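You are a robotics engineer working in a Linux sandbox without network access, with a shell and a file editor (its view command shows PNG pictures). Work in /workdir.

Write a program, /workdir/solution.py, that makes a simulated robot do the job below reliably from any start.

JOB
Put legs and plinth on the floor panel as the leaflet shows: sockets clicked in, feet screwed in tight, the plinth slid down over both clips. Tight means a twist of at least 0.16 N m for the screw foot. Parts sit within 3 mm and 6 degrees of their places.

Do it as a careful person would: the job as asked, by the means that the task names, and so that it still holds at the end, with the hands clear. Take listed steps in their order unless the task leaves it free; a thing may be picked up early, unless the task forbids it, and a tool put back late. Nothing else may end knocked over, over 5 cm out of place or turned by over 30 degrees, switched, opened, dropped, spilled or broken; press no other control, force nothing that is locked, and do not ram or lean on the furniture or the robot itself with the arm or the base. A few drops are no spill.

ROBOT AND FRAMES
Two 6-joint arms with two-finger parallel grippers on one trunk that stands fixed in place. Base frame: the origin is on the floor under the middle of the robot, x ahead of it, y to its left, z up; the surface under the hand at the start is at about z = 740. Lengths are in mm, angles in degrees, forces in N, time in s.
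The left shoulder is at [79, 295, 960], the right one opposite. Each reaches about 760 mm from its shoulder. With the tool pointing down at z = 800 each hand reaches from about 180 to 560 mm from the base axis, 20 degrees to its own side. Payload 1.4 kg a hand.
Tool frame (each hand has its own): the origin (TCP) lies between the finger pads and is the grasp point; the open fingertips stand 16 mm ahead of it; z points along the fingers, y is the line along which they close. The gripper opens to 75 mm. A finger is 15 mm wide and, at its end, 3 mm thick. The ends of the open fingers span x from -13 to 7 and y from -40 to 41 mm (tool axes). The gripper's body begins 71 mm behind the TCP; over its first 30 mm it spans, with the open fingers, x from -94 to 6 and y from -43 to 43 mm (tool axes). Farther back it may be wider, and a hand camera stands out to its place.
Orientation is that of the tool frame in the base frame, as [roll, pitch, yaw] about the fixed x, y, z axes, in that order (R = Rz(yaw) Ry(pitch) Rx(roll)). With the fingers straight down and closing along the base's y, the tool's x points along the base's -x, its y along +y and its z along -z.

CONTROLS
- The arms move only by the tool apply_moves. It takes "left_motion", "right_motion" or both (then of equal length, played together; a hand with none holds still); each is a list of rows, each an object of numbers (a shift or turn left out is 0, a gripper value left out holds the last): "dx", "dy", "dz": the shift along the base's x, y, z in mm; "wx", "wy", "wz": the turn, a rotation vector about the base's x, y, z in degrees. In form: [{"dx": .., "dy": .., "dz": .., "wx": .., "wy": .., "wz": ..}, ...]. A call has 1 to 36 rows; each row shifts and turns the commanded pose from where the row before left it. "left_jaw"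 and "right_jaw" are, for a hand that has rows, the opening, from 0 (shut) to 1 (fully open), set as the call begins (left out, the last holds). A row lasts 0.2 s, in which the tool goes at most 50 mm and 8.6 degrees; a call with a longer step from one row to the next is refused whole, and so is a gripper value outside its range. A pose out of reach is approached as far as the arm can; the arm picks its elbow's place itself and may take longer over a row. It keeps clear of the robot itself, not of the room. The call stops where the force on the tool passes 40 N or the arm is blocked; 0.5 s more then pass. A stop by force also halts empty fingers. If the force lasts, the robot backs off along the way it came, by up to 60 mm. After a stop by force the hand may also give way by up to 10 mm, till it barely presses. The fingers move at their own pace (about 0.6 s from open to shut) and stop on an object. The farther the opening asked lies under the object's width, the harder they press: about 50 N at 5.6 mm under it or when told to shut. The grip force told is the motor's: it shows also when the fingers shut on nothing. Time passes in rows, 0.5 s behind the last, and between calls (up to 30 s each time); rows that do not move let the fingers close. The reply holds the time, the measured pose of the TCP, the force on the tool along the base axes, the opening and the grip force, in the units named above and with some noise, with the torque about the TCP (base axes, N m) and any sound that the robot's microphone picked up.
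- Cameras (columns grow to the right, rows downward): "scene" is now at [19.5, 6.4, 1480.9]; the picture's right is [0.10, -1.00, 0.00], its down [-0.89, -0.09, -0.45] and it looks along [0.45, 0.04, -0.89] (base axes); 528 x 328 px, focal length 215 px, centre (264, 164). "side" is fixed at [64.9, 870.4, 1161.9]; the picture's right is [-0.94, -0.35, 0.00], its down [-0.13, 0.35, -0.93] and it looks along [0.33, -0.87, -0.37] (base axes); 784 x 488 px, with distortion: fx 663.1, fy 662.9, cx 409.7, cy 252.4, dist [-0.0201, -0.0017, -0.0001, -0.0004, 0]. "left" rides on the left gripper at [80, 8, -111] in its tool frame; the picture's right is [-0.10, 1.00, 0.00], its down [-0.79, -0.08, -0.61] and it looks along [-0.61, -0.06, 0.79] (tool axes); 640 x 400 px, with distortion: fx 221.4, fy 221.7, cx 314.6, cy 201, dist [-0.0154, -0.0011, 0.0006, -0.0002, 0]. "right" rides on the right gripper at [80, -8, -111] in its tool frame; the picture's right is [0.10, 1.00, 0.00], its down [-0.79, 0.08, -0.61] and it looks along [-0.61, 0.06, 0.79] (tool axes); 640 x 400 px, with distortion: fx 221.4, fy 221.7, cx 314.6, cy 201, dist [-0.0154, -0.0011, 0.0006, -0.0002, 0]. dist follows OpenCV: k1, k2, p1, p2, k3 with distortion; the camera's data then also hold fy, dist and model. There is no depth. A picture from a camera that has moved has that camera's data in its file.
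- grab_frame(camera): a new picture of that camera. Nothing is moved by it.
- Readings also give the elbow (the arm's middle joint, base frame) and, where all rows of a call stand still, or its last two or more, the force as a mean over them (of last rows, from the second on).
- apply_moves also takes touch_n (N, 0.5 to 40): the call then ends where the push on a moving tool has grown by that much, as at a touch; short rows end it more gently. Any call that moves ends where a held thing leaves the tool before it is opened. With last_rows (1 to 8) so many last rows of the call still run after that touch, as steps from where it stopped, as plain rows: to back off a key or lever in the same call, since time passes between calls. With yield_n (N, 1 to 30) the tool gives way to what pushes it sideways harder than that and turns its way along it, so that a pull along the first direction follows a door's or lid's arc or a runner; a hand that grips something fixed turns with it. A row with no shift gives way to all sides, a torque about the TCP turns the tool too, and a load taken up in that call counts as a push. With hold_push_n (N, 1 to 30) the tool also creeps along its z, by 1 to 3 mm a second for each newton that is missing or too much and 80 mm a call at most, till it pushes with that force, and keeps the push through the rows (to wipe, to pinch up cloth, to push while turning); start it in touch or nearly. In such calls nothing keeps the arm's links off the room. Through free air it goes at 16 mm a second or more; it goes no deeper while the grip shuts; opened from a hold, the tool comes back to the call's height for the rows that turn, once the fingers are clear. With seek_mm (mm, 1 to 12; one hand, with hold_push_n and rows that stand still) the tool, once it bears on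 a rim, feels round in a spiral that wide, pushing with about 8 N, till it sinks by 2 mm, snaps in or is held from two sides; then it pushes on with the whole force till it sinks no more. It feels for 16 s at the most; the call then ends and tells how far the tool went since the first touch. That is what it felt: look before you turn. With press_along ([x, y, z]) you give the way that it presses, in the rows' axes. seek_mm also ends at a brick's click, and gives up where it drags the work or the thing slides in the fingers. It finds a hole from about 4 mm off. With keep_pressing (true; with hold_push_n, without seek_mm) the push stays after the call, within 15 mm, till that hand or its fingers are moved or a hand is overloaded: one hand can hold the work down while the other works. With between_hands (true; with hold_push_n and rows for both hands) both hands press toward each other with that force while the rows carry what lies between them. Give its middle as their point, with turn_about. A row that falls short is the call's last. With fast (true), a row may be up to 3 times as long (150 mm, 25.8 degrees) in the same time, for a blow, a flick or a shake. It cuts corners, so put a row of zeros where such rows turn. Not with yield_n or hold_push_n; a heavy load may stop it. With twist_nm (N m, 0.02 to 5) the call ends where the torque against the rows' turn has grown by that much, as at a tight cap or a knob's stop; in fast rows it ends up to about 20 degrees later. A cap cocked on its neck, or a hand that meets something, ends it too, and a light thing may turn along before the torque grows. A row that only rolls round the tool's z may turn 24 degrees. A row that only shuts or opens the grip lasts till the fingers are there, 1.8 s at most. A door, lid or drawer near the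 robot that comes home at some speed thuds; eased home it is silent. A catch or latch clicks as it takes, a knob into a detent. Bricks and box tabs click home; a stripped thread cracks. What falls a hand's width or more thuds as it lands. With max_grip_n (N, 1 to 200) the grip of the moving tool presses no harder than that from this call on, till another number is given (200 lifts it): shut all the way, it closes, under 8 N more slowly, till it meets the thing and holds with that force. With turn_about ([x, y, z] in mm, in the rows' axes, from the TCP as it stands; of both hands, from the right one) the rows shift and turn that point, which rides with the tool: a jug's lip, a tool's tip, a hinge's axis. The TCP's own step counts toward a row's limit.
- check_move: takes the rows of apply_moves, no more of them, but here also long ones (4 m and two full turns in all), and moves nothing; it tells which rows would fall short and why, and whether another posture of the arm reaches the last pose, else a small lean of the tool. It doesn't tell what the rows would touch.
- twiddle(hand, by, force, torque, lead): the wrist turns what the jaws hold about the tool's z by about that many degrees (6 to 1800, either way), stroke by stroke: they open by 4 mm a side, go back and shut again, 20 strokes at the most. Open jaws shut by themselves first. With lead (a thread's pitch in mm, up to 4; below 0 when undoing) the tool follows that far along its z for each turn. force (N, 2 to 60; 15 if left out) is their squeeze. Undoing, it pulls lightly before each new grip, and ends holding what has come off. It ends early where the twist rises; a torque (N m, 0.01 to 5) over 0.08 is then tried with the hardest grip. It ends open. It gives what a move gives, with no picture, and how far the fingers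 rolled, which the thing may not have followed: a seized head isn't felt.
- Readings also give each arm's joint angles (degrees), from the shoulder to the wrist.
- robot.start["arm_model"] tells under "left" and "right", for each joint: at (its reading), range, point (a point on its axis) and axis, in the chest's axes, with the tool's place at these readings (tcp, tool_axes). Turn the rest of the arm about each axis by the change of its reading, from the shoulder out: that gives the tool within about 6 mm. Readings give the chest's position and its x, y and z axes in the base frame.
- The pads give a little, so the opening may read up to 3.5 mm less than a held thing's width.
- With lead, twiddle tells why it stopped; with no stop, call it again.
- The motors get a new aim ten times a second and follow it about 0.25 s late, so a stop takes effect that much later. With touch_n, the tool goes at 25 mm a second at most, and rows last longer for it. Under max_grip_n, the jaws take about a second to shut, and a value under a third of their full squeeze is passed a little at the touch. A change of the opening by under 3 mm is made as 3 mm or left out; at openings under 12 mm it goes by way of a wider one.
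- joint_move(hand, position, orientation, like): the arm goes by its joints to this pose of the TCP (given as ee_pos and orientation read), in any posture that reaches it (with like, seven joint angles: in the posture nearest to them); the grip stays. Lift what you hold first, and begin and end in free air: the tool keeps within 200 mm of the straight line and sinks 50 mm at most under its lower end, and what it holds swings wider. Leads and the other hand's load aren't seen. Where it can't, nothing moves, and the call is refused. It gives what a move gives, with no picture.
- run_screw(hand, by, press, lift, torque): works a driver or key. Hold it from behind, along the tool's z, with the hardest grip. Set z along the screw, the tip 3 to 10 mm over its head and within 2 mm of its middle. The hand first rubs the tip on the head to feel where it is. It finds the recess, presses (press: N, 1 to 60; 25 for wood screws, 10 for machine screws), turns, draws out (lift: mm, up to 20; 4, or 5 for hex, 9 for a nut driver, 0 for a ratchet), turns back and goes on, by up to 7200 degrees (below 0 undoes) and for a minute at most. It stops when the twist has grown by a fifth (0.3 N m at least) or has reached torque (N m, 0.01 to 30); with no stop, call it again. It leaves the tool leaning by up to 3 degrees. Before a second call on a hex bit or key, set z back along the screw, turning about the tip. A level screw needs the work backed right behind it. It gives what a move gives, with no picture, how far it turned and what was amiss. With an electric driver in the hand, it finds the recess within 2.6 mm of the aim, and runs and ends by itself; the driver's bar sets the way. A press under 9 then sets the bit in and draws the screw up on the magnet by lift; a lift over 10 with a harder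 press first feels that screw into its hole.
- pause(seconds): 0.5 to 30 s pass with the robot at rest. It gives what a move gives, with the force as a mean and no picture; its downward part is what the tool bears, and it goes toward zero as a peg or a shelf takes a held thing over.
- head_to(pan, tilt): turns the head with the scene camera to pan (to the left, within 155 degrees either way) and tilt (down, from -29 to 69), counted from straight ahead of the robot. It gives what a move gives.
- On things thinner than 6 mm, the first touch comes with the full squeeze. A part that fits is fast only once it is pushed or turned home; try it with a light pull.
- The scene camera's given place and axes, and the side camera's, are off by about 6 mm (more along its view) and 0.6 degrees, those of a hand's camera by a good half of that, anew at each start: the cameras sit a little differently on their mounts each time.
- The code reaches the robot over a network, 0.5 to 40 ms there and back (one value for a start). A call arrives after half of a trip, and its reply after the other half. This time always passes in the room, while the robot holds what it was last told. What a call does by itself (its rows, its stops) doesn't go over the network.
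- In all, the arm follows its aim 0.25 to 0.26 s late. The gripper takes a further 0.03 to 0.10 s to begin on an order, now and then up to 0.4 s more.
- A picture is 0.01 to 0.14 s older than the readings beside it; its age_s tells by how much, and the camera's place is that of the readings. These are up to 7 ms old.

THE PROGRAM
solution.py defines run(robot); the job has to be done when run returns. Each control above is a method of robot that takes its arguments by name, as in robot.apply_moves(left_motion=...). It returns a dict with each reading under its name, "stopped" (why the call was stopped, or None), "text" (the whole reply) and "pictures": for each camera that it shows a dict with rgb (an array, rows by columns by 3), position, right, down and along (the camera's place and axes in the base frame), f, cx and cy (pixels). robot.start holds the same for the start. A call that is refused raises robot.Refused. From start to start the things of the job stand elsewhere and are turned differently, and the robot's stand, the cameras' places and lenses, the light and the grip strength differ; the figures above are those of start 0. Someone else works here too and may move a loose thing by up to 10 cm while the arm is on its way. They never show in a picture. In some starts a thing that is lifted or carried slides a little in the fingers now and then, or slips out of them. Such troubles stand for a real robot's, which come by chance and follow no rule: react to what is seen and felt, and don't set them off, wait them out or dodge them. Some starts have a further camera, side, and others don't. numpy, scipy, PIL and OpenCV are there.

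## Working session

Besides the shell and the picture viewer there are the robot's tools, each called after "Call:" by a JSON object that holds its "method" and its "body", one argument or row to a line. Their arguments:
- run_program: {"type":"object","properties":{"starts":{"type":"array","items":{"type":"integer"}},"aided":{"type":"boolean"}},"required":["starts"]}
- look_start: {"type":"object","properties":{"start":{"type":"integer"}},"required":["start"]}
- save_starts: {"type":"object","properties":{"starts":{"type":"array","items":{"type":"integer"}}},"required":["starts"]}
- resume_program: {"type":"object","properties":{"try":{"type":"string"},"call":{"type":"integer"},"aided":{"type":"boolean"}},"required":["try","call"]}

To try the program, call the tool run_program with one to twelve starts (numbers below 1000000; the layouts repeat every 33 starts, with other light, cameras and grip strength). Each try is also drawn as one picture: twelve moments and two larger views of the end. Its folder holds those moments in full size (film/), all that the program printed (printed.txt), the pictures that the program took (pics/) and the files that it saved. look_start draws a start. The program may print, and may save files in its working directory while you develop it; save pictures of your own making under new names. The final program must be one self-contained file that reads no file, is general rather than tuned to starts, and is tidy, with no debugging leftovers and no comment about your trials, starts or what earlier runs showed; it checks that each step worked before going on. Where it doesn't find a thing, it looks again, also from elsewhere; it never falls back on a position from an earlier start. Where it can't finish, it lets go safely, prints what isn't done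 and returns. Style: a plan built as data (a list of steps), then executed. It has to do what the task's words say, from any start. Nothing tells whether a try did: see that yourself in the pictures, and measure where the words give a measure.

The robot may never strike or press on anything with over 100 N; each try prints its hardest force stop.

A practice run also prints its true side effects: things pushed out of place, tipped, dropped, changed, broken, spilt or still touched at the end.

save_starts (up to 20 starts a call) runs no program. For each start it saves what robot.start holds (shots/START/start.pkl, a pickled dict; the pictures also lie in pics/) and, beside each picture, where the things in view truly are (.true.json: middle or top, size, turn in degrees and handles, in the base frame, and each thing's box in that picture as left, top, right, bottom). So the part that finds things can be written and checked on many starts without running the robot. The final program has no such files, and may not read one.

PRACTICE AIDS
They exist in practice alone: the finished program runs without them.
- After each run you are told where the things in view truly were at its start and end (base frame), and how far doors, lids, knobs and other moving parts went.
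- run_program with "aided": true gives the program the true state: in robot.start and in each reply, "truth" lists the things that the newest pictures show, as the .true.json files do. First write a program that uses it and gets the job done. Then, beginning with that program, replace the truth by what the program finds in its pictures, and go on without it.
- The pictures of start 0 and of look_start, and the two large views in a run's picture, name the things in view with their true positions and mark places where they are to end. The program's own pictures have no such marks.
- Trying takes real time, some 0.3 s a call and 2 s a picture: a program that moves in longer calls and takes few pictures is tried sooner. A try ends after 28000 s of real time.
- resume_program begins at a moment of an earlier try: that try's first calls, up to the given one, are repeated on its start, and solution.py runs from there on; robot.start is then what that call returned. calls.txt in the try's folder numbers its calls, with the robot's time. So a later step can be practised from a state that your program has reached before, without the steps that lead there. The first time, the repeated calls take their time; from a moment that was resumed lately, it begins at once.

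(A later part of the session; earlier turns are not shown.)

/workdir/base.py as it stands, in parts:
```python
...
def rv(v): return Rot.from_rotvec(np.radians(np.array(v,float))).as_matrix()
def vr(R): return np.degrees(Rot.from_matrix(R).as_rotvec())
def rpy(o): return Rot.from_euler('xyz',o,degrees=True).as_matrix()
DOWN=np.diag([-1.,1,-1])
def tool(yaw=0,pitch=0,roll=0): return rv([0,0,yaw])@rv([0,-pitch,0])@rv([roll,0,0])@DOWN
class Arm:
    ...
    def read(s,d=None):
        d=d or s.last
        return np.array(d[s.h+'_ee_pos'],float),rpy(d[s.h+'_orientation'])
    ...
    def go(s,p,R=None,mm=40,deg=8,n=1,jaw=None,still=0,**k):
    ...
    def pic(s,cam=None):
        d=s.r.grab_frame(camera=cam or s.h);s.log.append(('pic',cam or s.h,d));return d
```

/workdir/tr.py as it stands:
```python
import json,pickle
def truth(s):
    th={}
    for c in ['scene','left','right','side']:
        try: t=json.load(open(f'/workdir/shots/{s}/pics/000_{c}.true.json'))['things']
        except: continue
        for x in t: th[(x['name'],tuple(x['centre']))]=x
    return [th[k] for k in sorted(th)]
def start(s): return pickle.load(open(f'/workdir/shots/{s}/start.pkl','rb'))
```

View /workdir/runs/004_start0/film.png

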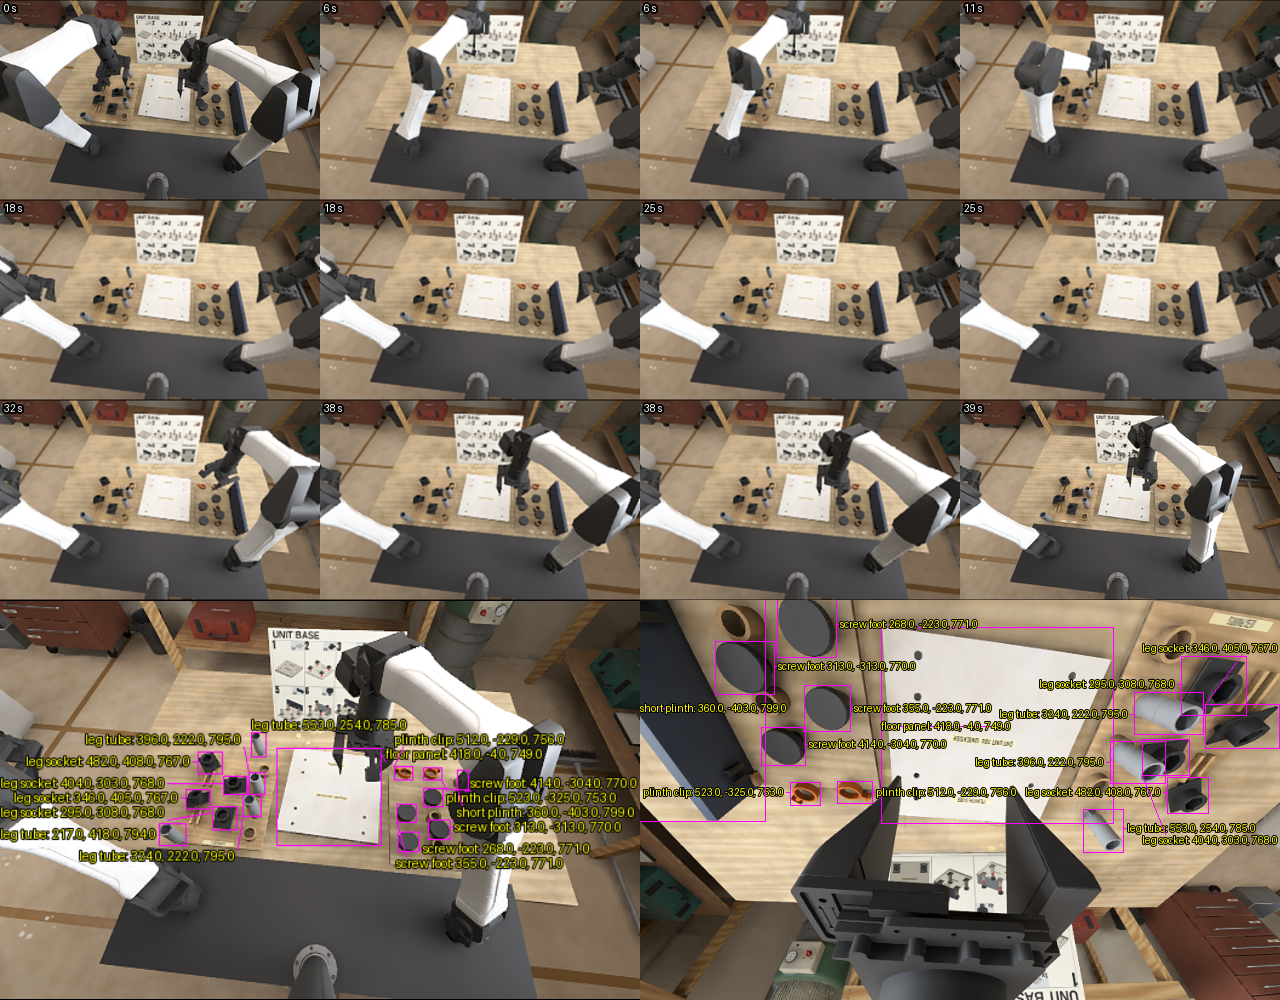

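```bash
cd /workdir; python3 - <<'E'
import cv2,numpy as np
P='runs/004_start0/pics/'
ims=[cv2.imread(P+'%03d_left.png'%i)[::-1,::-1] for i in [3,6,12,14]]
ims=[cv2.resize(i,None,fx=1.5,fy=1.5,interpolation=cv2.INTER_CUBIC) for i in ims]
cv2.imwrite('v/a.png',np.vstack([np.hstack(ims[:2]),np.hstack(ims[2:])]))
ims=[cv2.imread(P+'%03d_right.png'%i)[::-1,::-1] for i in [35,37,39,43]]
ims=[cv2.resize(i,None,fx=1.5,fy=1.5,interpolation=cv2.INTER_CUBIC) for i in ims]
cv2.imwrite('v/b.png',np.vstack([np.hstack(ims[:2]),np.hstack(ims[2:])]))
E
```

```text
(no output)
```

View /workdir/v/a.png

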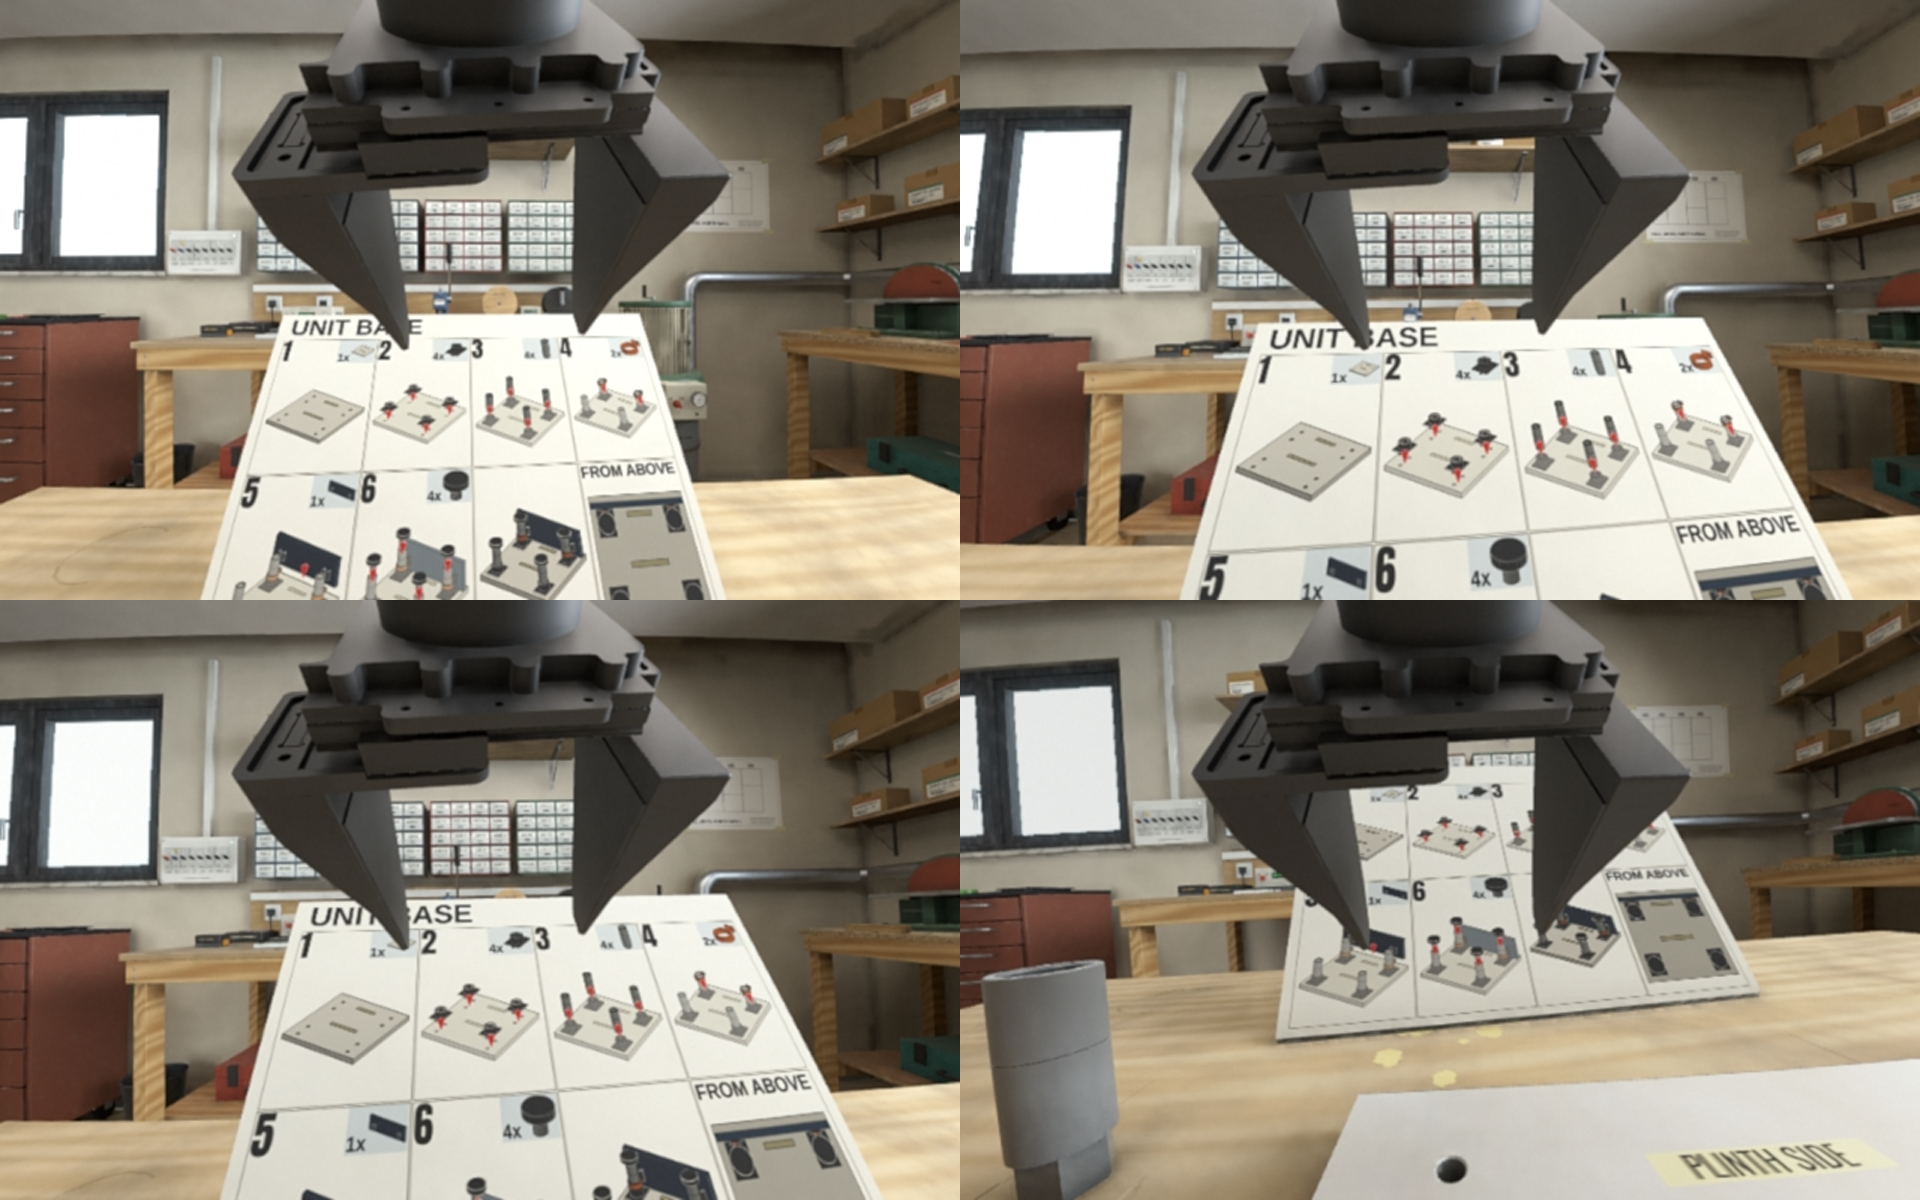

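View /workdir/v/b.png

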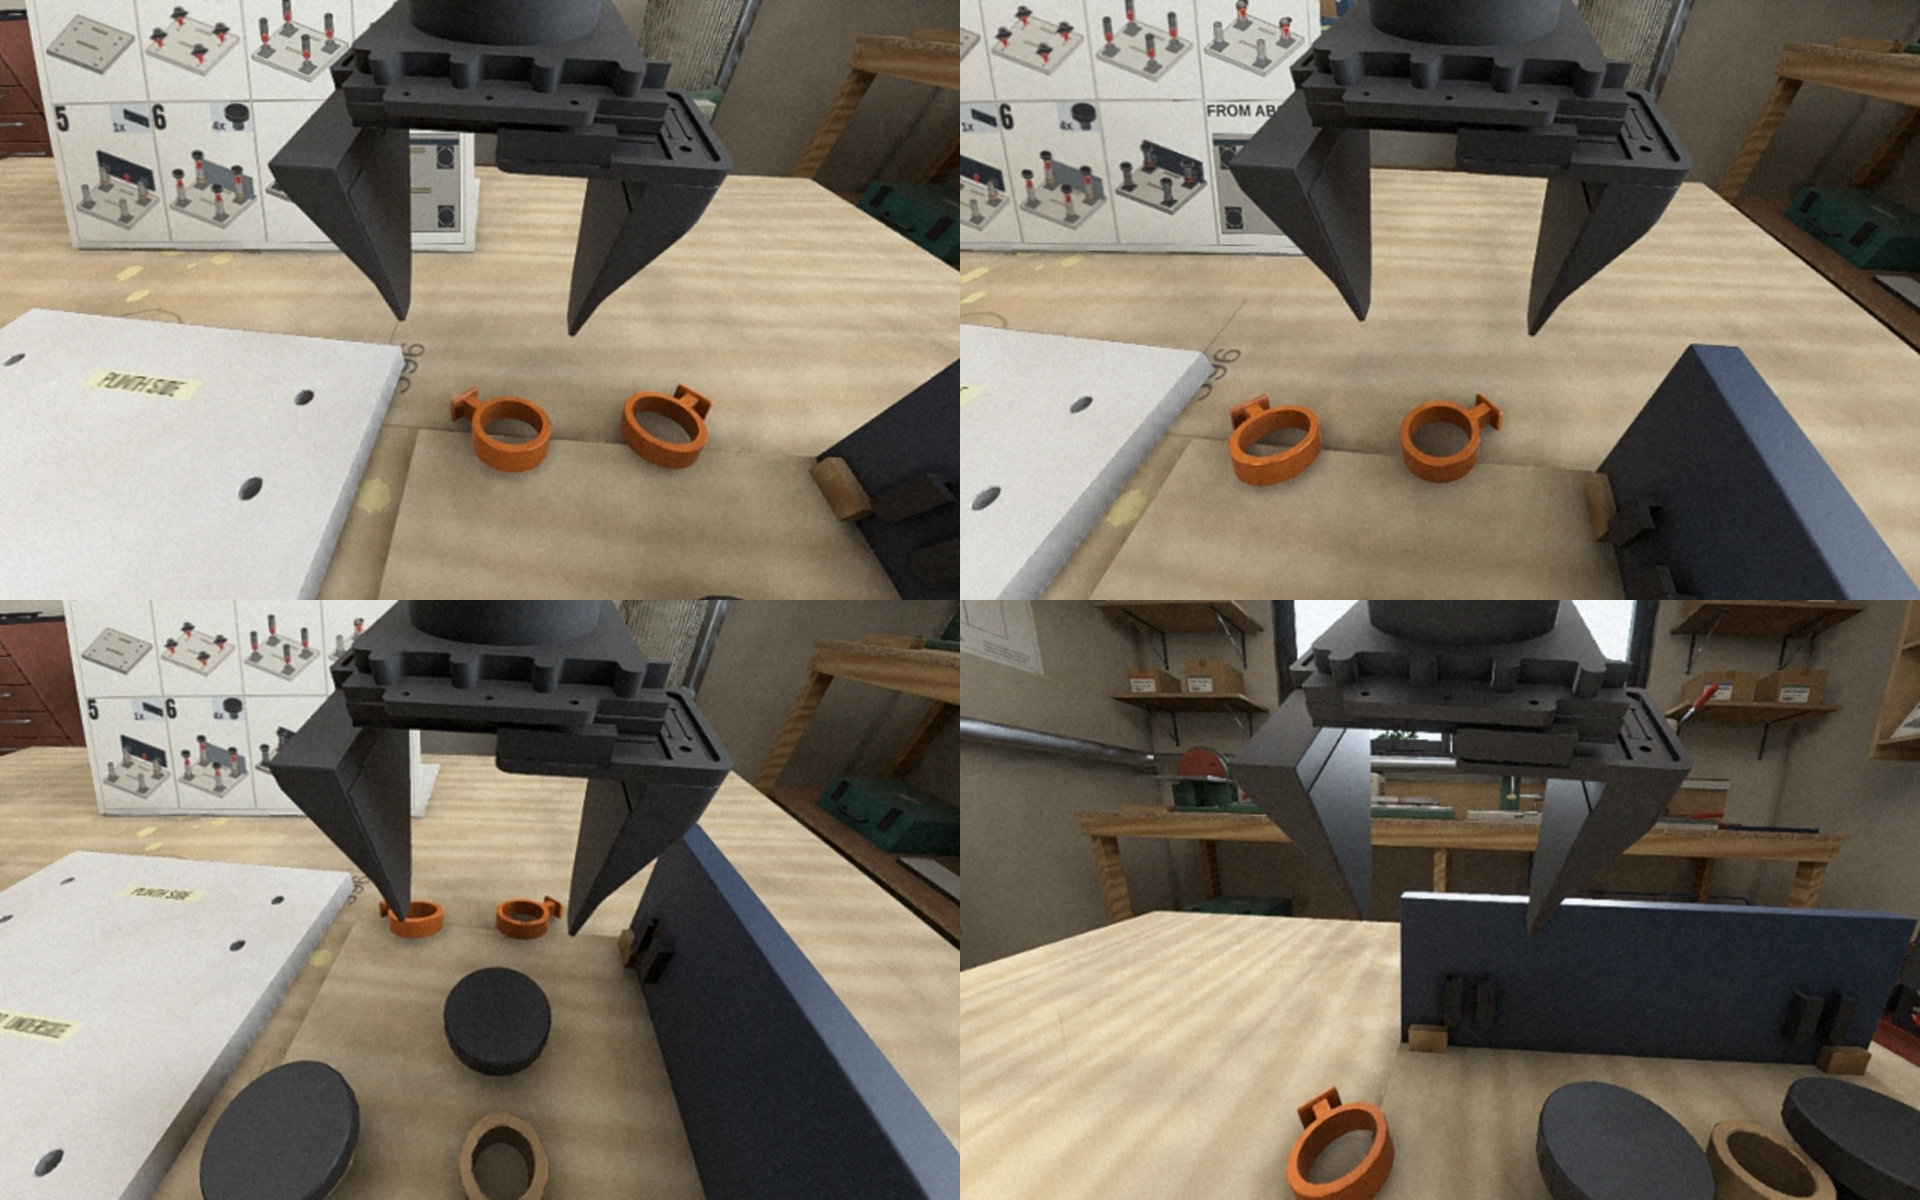

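```bash
cd /workdir; cat > kin0.py <<'E'
from base import *
from tr import *
def fk(m,q,chest):
    R=np.eye(3);t=np.zeros(3)
    for i in range(7):
        a=np.array(m['axis'][i]);p=np.array(m['point'][i])
        if not a.any():continue
        Q=rv(a/np.linalg.norm(a)*(q[i]-m['at'][i]));t=t+R@(p-Q@p);R=R@Q
    return R@m['tcp']+t+chest,R@np.array(m['tool_axes']).T
if __name__=='__main__':
    d=start(0);log=pickle.load(open('runs/004_start0/log.pkl','rb'))
    for l in log:
        if l[0]=='go':
            h=l[1];r=l[4];p,R=fk(d['arm_model'][h],r[h+'_joint angles'],r['chest position'])
            print(h,p-r[h+'_ee_pos'],vr(R@rpy(r[h+'_orientation']).T),r[h+'_joint angles'])
    print([l[4]['text'][-700:] for l in log if l[0]=='go'][2])
    for s in [0,3,8]:
      for h in ['left','right']:
        m=start(s)['arm_model'][h]
        # zero config
        q0=[0,0,0,90,90,90,0];R=np.eye(3);t=np.zeros(3)
        for i in range(7):
            a=np.array(m['axis'][i]);p=np.array(m['point'][i])
            if not a.any():continue
            if s==0:print(i,R@p+t,R@a)
            Q=rv(a/np.linalg.norm(a)*(q0[i]-m['at'][i]));t=t+R@(p-Q@p);R=R@Q
        print(h,*fk(m,q0,0))
E
python3 kin0.py; python3 -c "
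import cv2,scipy,numpy;print(cv2.__version__,scipy.__version__,numpy.__version__)"; pip list 2>/dev/null
```

```text
right [-0.16  0.01 -0.07] [-0.03 -0.02 -0.  ] [-23.0, 8.0, 0.0, 91.5, 80.4, 90.2, -22.8]
left [-0.12 -0.56 -0.34] [0.07 0.06 0.02] [34.0, 48.5, 0.0, 41.0, 45.5, 115.5, 23.7]
left [-0.   -0.4  -0.02] [ 0.03  0.01 -0.06] [23.9, 65.1, 0.0, 15.2, 49.7, 108.7, 15.1]
left [-0.16 -0.47 -0.02] [-0.02  0.02 -0.07] [24.1, 65.7, 0.0, 15.5, 49.8, 108.7, 15.2]
left [-0.03  0.27  0.02] [ 0.03 -0.02  0.06] [24.4, 65.6, 0.0, 16.1, 49.2, 108.9, 15.4]
left [-0.26  0.1   0.12] [ 0.02 -0.01  0.02] [24.8, 63.0, 0.0, 17.4, 47.6, 109.1, 15.6]
left [-0.27 -0.45 -0.65] [ 0.03  0.09 -0.01] [27.8, 42.9, 0.0, 82.5, 3.8, 111.3, 17.7]
left [-0.03 -0.01  0.09] [-0.    0.05 -0.03] [18.0, 37.0, 0.0, 95.7, -3.2, 104.3, 11.2]
left [-0.43 -0.51 -0.57] [-0.04  0.02 -0.  ] [6.5, 33.5, 0.0, 101.2, -7.2, 95.2, 4.1]
left [0.05 0.1  0.25] [-0.01 -0.07 -0.04] [-6.4, 33.1, 0.0, 101.9, -7.8, 85.0, -3.7]
left [ 0.   -0.39 -0.62] [-0.05  0.04  0.09] [-19.1, 11.8, 0.0, 86.0, 84.5, 90.2, -18.7]
left [-0.04 -0.11 -0.2 ] [-0.01  0.03 -0.05] [-52.4, 25.7, 0.0, 96.9, 52.7, 83.8, -51.9]
left [0.31 0.23 0.45] [ 0.02 -0.04 -0.06] [-49.2, 4.6, 0.0, 124.5, 45.8, 83.9, -48.7]
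left [-0.1  -0.24 -0.38] [-0.03  0.04 -0.06] [-39.9, 48.9, 0.0, 58.6, 66.5, 84.6, -39.5]
left [ 0.37 -0.49  0.26] [ 0.02 -0.08  0.05] [-19.2, 45.1, 0.0, 67.9, 59.8, 87.0, -19.0]
left [-0.04  0.33 -0.22] [-0.02 -0.05  0.  ] [-58.4, 25.5, 0.0, 67.6, 87.2, 91.4, -58.4]
right [-0.19 -0.   -0.16] [0.06 0.02 0.07] [9.3, 51.8, 0.0, 62.1, 56.2, 91.3, 8.9]
right [-0.37 -0.35 -0.37] [0.02 0.09 0.04] [-2.1, 53.8, 0.0, 58.9, 57.0, 89.7, -2.1]
right [-0.2   0.01 -0.26] [ 0.05 -0.    0.  ] [0.5, 27.9, 0.0, 99.7, 42.4, 89.8, 0.3]
right [-0.08 -0.39  0.  ] [-0.06  0.01 -0.  ] [9.6, 21.4, 0.0, 84.3, 74.7, 90.2, 69.6]
right [ 0.16 -0.33  0.21] [ 0.03 -0.1  -0.09] [3.0, 37.8, 0.0, 83.7, 61.0, 129.9, 93.8]
right [ 0.04 -0.08  0.33] [ 0.04 -0.1  -0.  ] [9.6, 21.6, 0.0, 74.7, 83.9, 90.3, 70.0]
right [-0.01  0.19  0.08] [ 0.08 -0.05 -0.  ] [34.9, 16.8, 0.0, 80.9, 82.3, 89.9, 35.0]
right [ 0.23 -0.42 -0.06] [-0.05 -0.07 -0.  ] [35.1, 34.3, 0.0, 59.1, 87.4, 89.0, 35.3]
ft_joint angles: [23.9, 65.1, 0.0, 15.2, 49.7, 108.7, 15.1]
left_elbow: [297.0, 195.0, 1071.1]
left hand out of reach, approached as far as the arm can: row 4 (row 4: the arm is stretched; short by 35.0 mm and 1.0 degrees)
right_ee_pos: [300.3, -421.2, 1000.0]
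right_orientation: [-179.7, 0.1, 179.8]
right_force: [-0.1, -0.4, -1.0]
right_torque: [0.0, -0.02, -0.03]
right_opening: 75.1
right_gripper_force: 0.0
right_joint angles: [-23.0, 8.0, 0.0, 91.5, 80.4, 90.2, -22.8]
right_elbow: [112.2, -322.0, 1221.1]
left joints allow a turn about the tool's z of: [0.0, -10.0]
chest position: [-0.1, -0.1, 959.9]
chest axes: [[1.0, 0.0, 0.0], [0.0, 1.0, 0.0], [0.0, 0.0, 1.0]]
head pan, tilt: [5.5, 63.0]
0 [ 60.  300.  -40.9] [ 0.  0. -1.]
1 [ 79.98 300.01   0.  ] [-0.  1.  0.]
3 [ 79.99 299.98 264.  ] [-0.  1.  0.]
4 [325.   299.95 323.99] [-0.  1.  0.]
5 [364.48 300.05 249.95] [ 1.  0. -0.]
6 [325.04 300.05 214.69] [-0.  0.  1.]
left [281.01 300.    83.75] [[-1.  0.  0.]
 [ 0.  1. -0.]
 [-0. -0. -1.]]
0 [  60.  -300.   -40.9] [0. 0. 1.]
1 [  80.   -300.03   -0.  ] [-0.  1.  0.]
3 [  79.97 -299.93  263.95] [-0.  1.  0.]
4 [ 324.99 -299.98  323.98] [-0.  1.  0.]
5 [ 364.55 -299.96  249.99] [-1. -0. -0.]
6 [ 325.06 -299.97  214.68] [ 0. -0. -1.]
right [ 280.99 -299.97   83.76] [[-1.  0.  0.]
 [ 0.  1. -0.]
 [-0. -0. -1.]]
left [281.01 300.    83.74] [[-1. -0.  0.]
 [-0.  1.  0.]
 [-0.  0. -1.]]
right [ 281.03 -299.99   83.71] [[-1. -0. -0.]
 [ 0.  1. -0.]
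 [ 0. -0. -1.]]
left [280.95 299.98  83.63] [[-1.  0. -0.]
 [ 0.  1.  0.]
 [ 0.  0. -1.]]
right [ 281.06 -300.01   83.69] [[-1. -0. -0.]
 [-0.  1. -0.]
 [ 0. -0. -1.]]
4.12.0 1.16.1 2.3.5
```

```bash
cd /workdir; cat >> base.py <<'E'
SIDE={'left':1.,'right':-1.}
LO=np.array([-148,-88,2,-88,2,-118.]);HI=np.array([173,118,175,88,178,118.])
def frames(h,q):
    s=SIDE[h];P=[];A=[]
    p=np.array([60,300*s,960.]);P.append(p);A.append(np.array([0,0,-s]));R=rv([0,0,-s*q[0]])
    p=p+R@[20,0,0];P.append(p);A.append(R[:,1]);R=R@rv([0,q[1],0])
    p=p+R@[0,0,264];P.append(p);A.append(R[:,1]);R=R@rv([0,q[2]-90,0])
    p=p+R@[245,0,60];P.append(p);A.append(R[:,1]);R=R@rv([0,q[3]-90,0])
    p=p+R@[0,0,-74];P.append(p);A.append(s*R[:,0]);R=R@rv([s*(q[4]-90),0,0])
    P.append(p);A.append(s*R[:,2]);R=R@rv([0,0,s*q[5]])
    return p+R@[-44,0,-166.25],R@DOWN,np.array(P),np.array(A)
def ik(h,p,R):
    s=SIDE[h];M=R@DOWN;w=np.array(p)-M@[-44,0,-166.25]-[60,300*s,960]
    a=np.degrees(np.arctan2(w[1],w[0]))
    b,c,d=Rot.from_matrix(rv([0,0,-a])@M).as_euler('YXZ',degrees=True)
    x=np.hypot(w[0],w[1])-20+74*np.sin(np.radians(b));z=w[2]+74*np.cos(np.radians(b))
    L=np.hypot(x,z);l1=264;l2=np.hypot(245,60)
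    if L>l1+l2 or L<30: return None
    q2=90-np.degrees(np.arctan2(z,x)+np.arccos((L*L+l1*l1-l2*l2)/(2*L*l1)))
    q3=180-np.degrees(np.arccos((l1*l1+l2*l2-L*L)/(2*l1*l2))-np.arctan2(60,245))
    return np.array([-s*a,q2,q3,b+180-q2-q3,90+s*c,s*d])
def margin(h,p,R):
    q=ik(h,p,R)
    return -99 if q is None else min((q-LO).min(),(HI-q).min(),q[2]-20)
def joints(d,h): return np.delete(d[h+'_joint angles'],2)
E
python3 - <<'E'
from base import *
log=pickle.load(open('runs/004_start0/log.pkl','rb'))
for l in [l for l in log if l[0]=='go'][::4]:
    h=l[1];r=l[4];q=joints(r,h);p,R,_,_=frames(h,q)
    print(p-r[h+'_ee_pos'],vr(R@rpy(r[h+'_orientation']).T),ik(h,p,R)-q)
# reach radius table: radial reach from arm base for pitch and z, yaw relative to radial
for z in [760,790,850,880,950,1000]:
  for dy in [0,60,100]:
    print(z,dy,[ (lambda a:(min(a),max(a)) if a else None)([r for r in range(60,800,5) if margin('left',[60+r,300,z],tool(dy,p))>2]) for p in [0,15,30,45,60,75,90]])
E
cat > exp.py <<'E'
def run(robot):
    log=[]
    A={h:Arm(robot,h,log) for h in SIDE}
    rng=np.random.default_rng(1)
    pan=[t for t in robot.start['truth'] if t['name']=='floor panel'][0];c=np.array(pan['centre'])
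    log.append(('start',{a:b for a,b in robot.start.items() if a!='pictures'}))
    for h in SIDE:
        o=[k for k in SIDE if k!=h][0]
        A[o].go([280,450*SIDE[o],1000],tool(0,10))
        a=A[h];n=0
        while n<28:
            p=np.array([rng.uniform(250,620),SIDE[h]*rng.uniform(-120,330),rng.uniform(885,980)])
            R=tool(rng.uniform(-130,130),rng.uniform(-10,45),rng.uniform(-10,10))
            if margin(h,p,R)<5: continue
            cp=p+R@[80,0,-111];d=R.T@(c-cp);d/=np.linalg.norm(d)
            z=d@[-.61,0,.79];v=d@[-.79,0,-.61]/z;u=d[1]/z
            if z<0 or not(-0.55<v<-0.2 and abs(u)<0.6):continue
            w=vr(R@a.R.T)
            if min(margin(h,a.p+(p-a.p)*t,rv(w*t)@a.R) for t in np.linspace(0,1,30))<1: continue
            if max(np.abs(np.diff([ik(h,a.p+(p-a.p)*t,rv(w*t)@a.R) for t in np.linspace(0,1,30)],axis=0)).max(1))>15: continue
            a.go(p,R,still=1);a.pic();n+=1
        a.go([400,250*SIDE[h],980],tool(0,20))
    pickle.dump(log,open('log.pkl','wb'))
E
cat base.py exp.py > solution.py
```

```text
[-0.06  0.1   0.01] [-0.02 -0.01 -0.  ] [ 0. -0. -0.  0.  0.  0.]
[0.05 0.39 0.12] [ 0.03 -0.02  0.06] [ 0. -0.  0. -0.  0. -0.]
[-0.33 -0.41 -0.47] [-0.04  0.02 -0.  ] [-0. -0.  0.  0.  0.  0.]
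[0.46 0.32 0.56] [ 0.02 -0.04 -0.06] [ 0. -0.  0.  0.  0.  0.]
[-0.06  0.04 -0.1 ] [0.06 0.02 0.08] [ 0. -0.  0. -0.  0.  0.]
[ 0.2  -0.34  0.34] [ 0.04 -0.09 -0.09] [-0. -0.  0. -0. -0. -0.]
760 0 [(65, 485), (125, 550), (195, 615), (255, 670), (320, 715), (470, 745), (590, 750)]
760 60 [(80, 505), (115, 540), (130, 570), (110, 595), (175, 620), (245, 645), (480, 645)]
760 100 [(105, 535), (100, 525), (190, 510), None, None, None, None]
790 0 [(60, 485), (100, 545), (175, 610), (250, 670), (300, 720), (440, 750), (580, 755)]
790 60 [(60, 505), (90, 535), (100, 565), (110, 595), (175, 620), (245, 645), (470, 655)]
790 100 [(80, 535), (75, 525), (190, 505), None, None, None, None]
850 0 [(60, 470), (60, 535), (70, 600), (185, 665), (290, 715), (350, 755), (540, 770)]
850 60 [(60, 490), (60, 525), (60, 555), (110, 585), (175, 615), (245, 645), (425, 670)]
850 100 [(60, 520), (60, 505), (190, 480), None, None, None, None]
880 0 [(60, 460), (60, 525), (60, 590), (130, 655), (260, 710), (335, 750), (505, 770)]
880 60 [(60, 480), (60, 515), (60, 545), (110, 580), (175, 610), (245, 645), (390, 670)]
880 100 [(60, 510), (60, 490), (190, 465), None, None, None, None]
950 0 [(60, 410), (60, 495), (60, 565), (90, 635), (160, 695), (220, 745), (350, 770)]
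950 60 [(60, 430), (65, 480), (95, 520), (130, 550), (175, 590), (245, 630), (380, 670)]
950 100 [(80, 460), (105, 430), (190, 380), None, None, None, None]
1000 0 [(110, 335), (75, 460), (60, 540), (90, 610), (125, 680), (200, 730), (305, 765)]
1000 60 [(130, 360), (115, 430), (130, 485), (165, 525), (200, 565), (245, 615), (380, 665)]
1000 100 [(155, 385), (200, 335), None, None, None, None, None]
```

Call:
{"method": "run_program", "body": {
  "starts": [0,1,8],
  "aided": true
}}

```text
start 0: the program ran to its end; ended at 146 s after 116 calls; force stops 0; side effects: none; picture: runs/005_start0/film.png
truly, at the start (base frame, mm): floor panel middle [418.0, -4.0, 749.0], turned -92.0 degrees; leg tube middle [217.0, 418.0, 794.0], turned -140.0 degrees; plinth clip middle [512.0, -229.0, 756.0], turned 141.0 degrees; leg tube middle [324.0, 222.0, 795.0], turned -90.0 degrees; plinth clip middle [523.0, -325.0, 753.0], turned 41.0 degrees; leg tube middle [396.0, 222.0, 795.0], turned -90.0 degrees; leg tube middle [553.0, 254.0, 785.0], turned 9.0 degrees; short plinth middle [360.0, -403.0, 799.0], turned 0.0 degrees; leg socket middle [346.0, 405.0, 767.0], turned -156.0 degrees; leg socket middle [482.0, 408.0, 767.0], turned -50.0 degrees; leg socket middle [295.0, 308.0, 768.0], turned -90.0 degrees; leg socket middle [404.0, 303.0, 768.0], turned 12.0 degrees; screw foot middle [268.0, -223.0, 771.0], turned -90.0 degrees; screw foot middle [313.0, -313.0, 770.0], turned -83.0 degrees; screw foot middle [355.0, -223.0, 771.0], turned -90.0 degrees; screw foot middle [414.0, -304.0, 770.0], turned -173.0 degrees
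truly, at the end (base frame, mm): floor panel middle [418.0, -4.0, 749.0], turned -92.0 degrees; leg tube middle [217.0, 418.0, 794.0], turned -140.0 degrees; plinth clip middle [512.0, -229.0, 756.0], turned 141.0 degrees; leg tube middle [324.0, 222.0, 795.0], turned -90.0 degrees; plinth clip middle [523.0, -325.0, 753.0], turned 41.0 degrees; leg tube middle [396.0, 222.0, 795.0], turned -90.0 degrees; leg tube middle [553.0, 254.0, 785.0], turned 9.0 degrees; short plinth middle [360.0, -403.0, 799.0], turned 0.0 degrees; leg socket middle [346.0, 405.0, 767.0], turned -156.0 degrees; leg socket middle [482.0, 408.0, 767.0], turned -50.0 degrees; leg socket middle [295.0, 308.0, 768.0], turned -90.0 degrees; leg socket middle [404.0, 303.0, 768.0], turned 12.0 degrees; screw foot middle [268.0, -223.0, 771.0], turned -90.0 degrees; screw foot middle [313.0, -313.0, 770.0], turned -83.0 degrees; screw foot middle [355.0, -223.0, 771.0], turned -90.0 degrees; screw foot middle [414.0, -304.0, 770.0], turned -173.0 degrees
0.9] open 75.1 None t 96.7 []
go right [ 475.5  -292.37  939.8 ] read [ 473.5 -293.   941.2] derr [-0.32  0.02 -0.25] F [-0.8, -0.3, -0.1] open 75.1 None t 101.1 []
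go right [359.04 -94.38 908.84] read [355.8 -95.1 909.6] derr [-0.05  0.17  0.29] F [1.0, 0.1, -0.2] open 75.1 None t 103.1 []
go right [382.36 -76.07 912.89] read [379.4 -75.2 912.8] derr [0.06 0.27 0.48] F [2.6, 0.8, 0.3] open 75.1 None t 105.6 []
go right [ 394.25 -107.39  951.46] read [ 391.4 -107.2  951.2] derr [ 0.3  -0.25  0.3 ] F [-0.1, 0.0, 0.0] open 75.1 None t 108.8 []
go right [ 352.37 -173.79  960.73] read [ 351.8 -174.   960.2] derr [ 0.03  0.27 -0.24] F [0.0, -0.6, -0.3] open 75.1 None t 111.2 []
go right [ 298.73 -116.13  940.76] read [ 296.6 -117.2  940.9] derr [0.3  0.39 0.1 ] F [0.2, 0.2, 0.2] open 75.1 None t 113.4 []
go right [353.27  98.92 907.63] read [350.8  96.7 908.2] derr [0.34 0.19 0.31] F [-1.2, -1.4, -0.5] open 75.1 None t 115.3 []
go right [ 380.49 -122.25  972.46] read [ 380.  -123.2  971. ] derr [ 0.03  0.07 -0.37] F [-0.4, 0.4, -0.3] open 75.1 None t 117.3 []
go right [ 337.92 -241.31  933.87] read [ 337.7 -243.1  931.8] derr [ 0.02  0.14 -0.21] F [0.3, -0.2, -0.1] open 75.1 None t 119.2 []
go right [370.71 -53.5  888.82] read [368.2 -56.8 890.3] derr [0.63 0.18 0.17] F [-2.0, -1.1, -0.4] open 75.1 None t 121.2 []
go right [280.97 -90.92 888.27] read [280.6 -91.9 888.6] derr [-0.54 -0.13 -0.59] F [0.2, 1.3, -0.2] open 75.1 None t 125.6 []
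go right [ 317.67 -267.56  971.23] read [ 315.8 -270.   971.6] derr [-0.55  0.51  0.04] F [-0.2, -0.4, -0.8] open 75.1 None t 128.4 []
go right [344.26  75.68 887.59] read [341.5  72.1 887.8] derr [0.12 0.44 0.32] F [-1.3, -1.1, -0.4] open 75.1 None t 131.0 []
go right [343.96 -35.25 910.86] read [342.4 -38.9 907.8] derr [-0.25  0.9   0.17] F [-0.4, -0.3, -0.4] open 75.1 None t 133.2 []
go right [ 429.74 -283.15  960.48] read [ 426.7 -286.1  961. ] derr [-0.6   0.23 -0.17] F [-1.0, -0.3, -1.0] open 75.1 None t 135.4 []
go right [377.25 -29.59 913.87] read [374.7 -30.8 915.4] derr [0.29 0.25 0.44] F [-1.0, -1.5, -1.0] open 75.1 None t 137.8 []
go right [ 306.65 -285.13  971.  ] read [ 305.  -287.7  972. ] derr [-0.03  0.34 -0.08] F [0.2, 0.8, -0.4] open 75.1 None t 140.0 []
go right [ 259.41 -101.54  978.12] read [ 257.9 -104.3  978.4] derr [-0.02  0.26  0.03] F [0.3, -0.8, 0.3] open 75.1 None t 142.6 []
go right [ 400. -250.  980.] read [ 398.6 -252.4  980.6] derr [-0.   0.6  0.2] F [-2.2, 0.2, -1.0] open 75.1 None t 146.0 []

start 1: the program ran to its end; ended at 145 s after 116 calls; force stops 0; side effects: none; picture: runs/005_start1/film.png
truly, at the start (base frame, mm): floor panel middle [426.0, -7.0, 749.0], turned -88.0 degrees; leg tube middle [261.0, 266.0, 794.0], turned -50.0 degrees; plinth clip middle [613.0, -227.0, 747.0], turned 95.0 degrees; leg tube middle [374.0, 222.0, 795.0], turned -90.0 degrees; plinth clip middle [557.0, -337.0, 756.0], turned -41.0 degrees; leg tube middle [484.0, 185.0, 794.0], turned -49.0 degrees; leg tube middle [574.0, 282.0, 785.0], turned 0.0 degrees; short plinth middle [410.0, -403.0, 799.0], turned 0.0 degrees; leg socket middle [339.0, 447.0, 763.0], turned 110.0 degrees; leg socket middle [475.0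, 395.0, 768.0], turned -90.0 degrees; leg socket middle [345.0, 308.0, 768.0], turned -90.0 degrees; leg socket middle [475.0, 308.0, 768.0], turned -90.0 degrees; screw foot middle [318.0, -223.0, 771.0], turned -90.0 degrees; screw foot middle [318.0, -310.0, 771.0], turned -90.0 degrees; screw foot middle [405.0, -223.0, 771.0], turned -90.0 degrees; screw foot middle [405.0, -310.0, 771.0], turned -90.0 degrees
truly, at the end (base frame, mm): floor panel middle [426.0, -7.0, 749.0], turned -88.0 degrees; leg tube middle [261.0, 266.0, 794.0], turned -50.0 degrees; plinth clip middle [613.0, -227.0, 747.0], turned 95.0 degrees; leg tube middle [374.0, 222.0, 795.0], turned -90.0 degrees; plinth clip middle [557.0, -337.0, 756.0], turned -41.0 degrees; leg tube middle [484.0, 185.0, 794.0], turned -49.0 degrees; leg tube middle [574.0, 282.0, 785.0], turned 0.0 degrees; short plinth middle [410.0, -403.0, 799.0], turned 0.0 degrees; leg socket middle [339.0, 447.0, 763.0], turned 110.0 degrees; leg socket middle [475.0, 395.0, 768.0], turned -90.0 degrees; leg socket middle [345.0, 308.0, 768.0], turned -90.0 degrees; leg socket middle [475.0, 308.0, 768.0], turned -90.0 degrees; screw foot middle [318.0, -223.0, 771.0], turned -90.0 degrees; screw foot middle [318.0, -310.0, 771.0], turned -90.0 degrees; screw foot middle [405.0, -223.0, 771.0], turned -90.0 degrees; screw foot middle [405.0, -310.0, 771.0], turned -90.0 degrees
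 0.1, 0.7] open 75.1 None t 95.9 []
go right [ 475.5  -292.37  939.8 ] read [ 474.1 -292.8  939.4] derr [-0.12  0.   -0.05] F [-1.0, 0.7, 0.1] open 75.1 None t 100.3 []
go right [359.04 -94.38 908.84] read [357.3 -94.8 907.3] derr [ 0.14  0.25 -0.01] F [-1.4, -1.3, 0.6] open 75.1 None t 102.2 []
go right [382.36 -76.07 912.89] read [380.9 -75.4 912. ] derr [-0.11  0.56  0.3 ] F [0.2, 0.8, 0.0] open 75.1 None t 104.6 []
go right [ 394.25 -107.39  951.46] read [ 391.9 -107.5  951.3] derr [-0.06 -0.29  0.31] F [0.3, 0.6, 0.1] open 75.1 None t 107.8 []
go right [ 352.37 -173.79  960.73] read [ 351.8 -174.5  959.3] derr [-0.05  0.58 -0.21] F [1.1, 1.1, -0.6] open 75.1 None t 110.2 []
go right [ 298.73 -116.13  940.76] read [ 298.1 -115.1  939.5] derr [0.21 0.42 0.07] F [0.0, 1.0, -0.1] open 75.1 None t 112.4 []
go right [353.27  98.92 907.63] read [350.1  97.3 907.8] derr [0.45 0.26 0.17] F [-0.4, -1.7, -0.3] open 75.1 None t 114.3 []
go right [ 380.49 -122.25  972.46] read [ 379.  -123.6  968.7] derr [ 0.22  0.28 -0.03] F [0.1, 0.1, 0.1] open 75.1 None t 116.3 []
go right [ 337.92 -241.31  933.87] read [ 337.1 -240.9  933.9] derr [-0.09  0.42 -0.31] F [0.4, 0.0, 0.0] open 75.1 None t 118.1 []
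go right [370.71 -53.5  888.82] read [367.8 -55.7 888.6] derr [0.4  0.04 0.39] F [-1.3, -0.1, -0.6] open 75.1 None t 120.1 []
go right [280.97 -90.92 888.27] read [280.7 -92.6 888.3] derr [-0.32 -0.13 -0.48] F [-0.3, 0.1, 0.1] open 75.1 None t 124.5 []
go right [ 317.67 -267.56  971.23] read [ 316.1 -268.6  970.1] derr [-0.34  0.29  0.18] F [0.0, 0.1, -0.4] open 75.1 None t 127.2 []
go right [344.26  75.68 887.59] read [340.8  73.3 889. ] derr [0.38 0.36 0.48] F [-2.3, -3.9, -0.2] open 75.1 None t 129.8 []
go right [343.96 -35.25 910.86] read [342.4 -37.8 909.2] derr [-0.    0.57 -0.25] F [0.0, 0.7, -1.0] open 75.1 None t 132.0 []
go right [ 429.74 -283.15  960.48] read [ 427.  -285.5  959.4] derr [-0.57  0.32 -0.21] F [-0.7, -0.4, 0.2] open 75.1 None t 134.2 []
go right [377.25 -29.59 913.87] read [376.5 -30.6 913.5] derr [0.38 0.28 0.17] F [-0.4, -0.9, 0.0] open 75.1 None t 136.6 []
go right [ 306.65 -285.13  971.  ] read [ 305.3 -286.2  968.9] derr [-0.24  0.37  0.15] F [-1.2, 0.2, 0.8] open 75.1 None t 138.7 []
go right [ 259.41 -101.54  978.12] read [ 258.  -103.4  979.5] derr [-0.31  0.17  0.03] F [-0.2, -1.4, 0.1] open 75.1 None t 141.3 []
go right [ 400. -250.  980.] read [ 397.  -250.8  981. ] derr [-0.19  0.4   0.43] F [0.4, 0.3, -0.4] open 75.1 None t 144.7 []

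start 8: the simulator could not run this start; take another
```

```bash
cd /workdir; cat > cam.py <<'E'
class View:
    def __init__(s,p):
        s.rgb=p['rgb'];s.K=np.array([[p['f'],0,p['cx']],[0,p.get('fy',p['f']),p['cy']],[0,0,1.]]);s.dist=np.array(p.get('dist',np.zeros(5)),float)
        U,_,V=np.linalg.svd(np.array([p['right'],p['down'],p['along']],float).T);s.R=U@V;s.p=np.array(p['position'],float)
    def proj(s,X):
        c=(np.asarray(X,float).reshape(-1,3)-s.p)@s.R
        return cv2.projectPoints(c,np.zeros(3),np.zeros(3),s.K,s.dist)[0].reshape(-1,2)
    def rays(s,uv):
        n=cv2.undistortPoints(np.asarray(uv,float).reshape(-1,1,2),s.K,s.dist).reshape(-1,2)
        return np.c_[n,np.ones(len(n))]@s.R.T
    def onz(s,uv,z):
        r=s.rays(uv);return s.p+r*((z-s.p[2])/r[:,2])[:,None]
E
python3 - <<'E'
exec(open('base.py').read());exec(open('cam.py').read())
log=pickle.load(open('runs/005_start0/log.pkl','rb'))
pics=[l for l in log if l[0]=='pic']
ims=[]
for l in pics[::7]:
    v=View(l[2]['pictures'][l[1]]);im=v.rgb.copy()
    c=np.array([[149,150,0],[149,-150,0],[-149,-150,0],[-149,150,0]])@rv([0,0,-92]).T+[418,-4,758]
    cv2.polylines(im,[v.proj(c).astype(np.int32)],True,(255,0,0))
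    ims.append(im)
cv2.imwrite('v/a.png',np.vstack([np.hstack(ims[i*3:i*3+3]) for i in range(2)])[:,:,::-1])
print(pics[0][2]['text'],pics[0][2]['taken'],{k:v for k,v in pics[0][2]['pictures']['left'].items() if k!='rgb'})
# mount
for l in [l for l in log if l[0] in('go','pic')][1:5]:
    if l[0]=='go': r=l[4]
    else:
        v=View(l[2]['pictures'][l[1]]);R=rpy(r[l[1]+'_orientation']);print(R.T@(v.p-r[l[1]+'_ee_pos']),(R.T@v.R).round(3).tolist())
E
```

```text
taken  {'position': array([ 257.6,   83.8, 1038.1]), 'right': array([0.85, 0.5 , 0.19]), 'down': array([ 0.17, -0.59,  0.79]), 'along': array([ 0.5 , -0.64, -0.58]), 'f': 221.4, 'cx': 314.6, 'cy': 201.0, 'fy': 221.7, 'dist': array([-0.02, -0.  ,  0.  , -0.  ,  0.  ]), 'model': 'radial', 'age_s': 0.04}
[  79.3     9.53 -110.39] [[-0.097, -0.787, -0.609], [0.995, -0.077, -0.059], [-0.0, -0.612, 0.791]]
[  79.87    9.25 -110.67] [[-0.096, -0.787, -0.609], [0.995, -0.076, -0.06], [0.001, -0.612, 0.791]]
```

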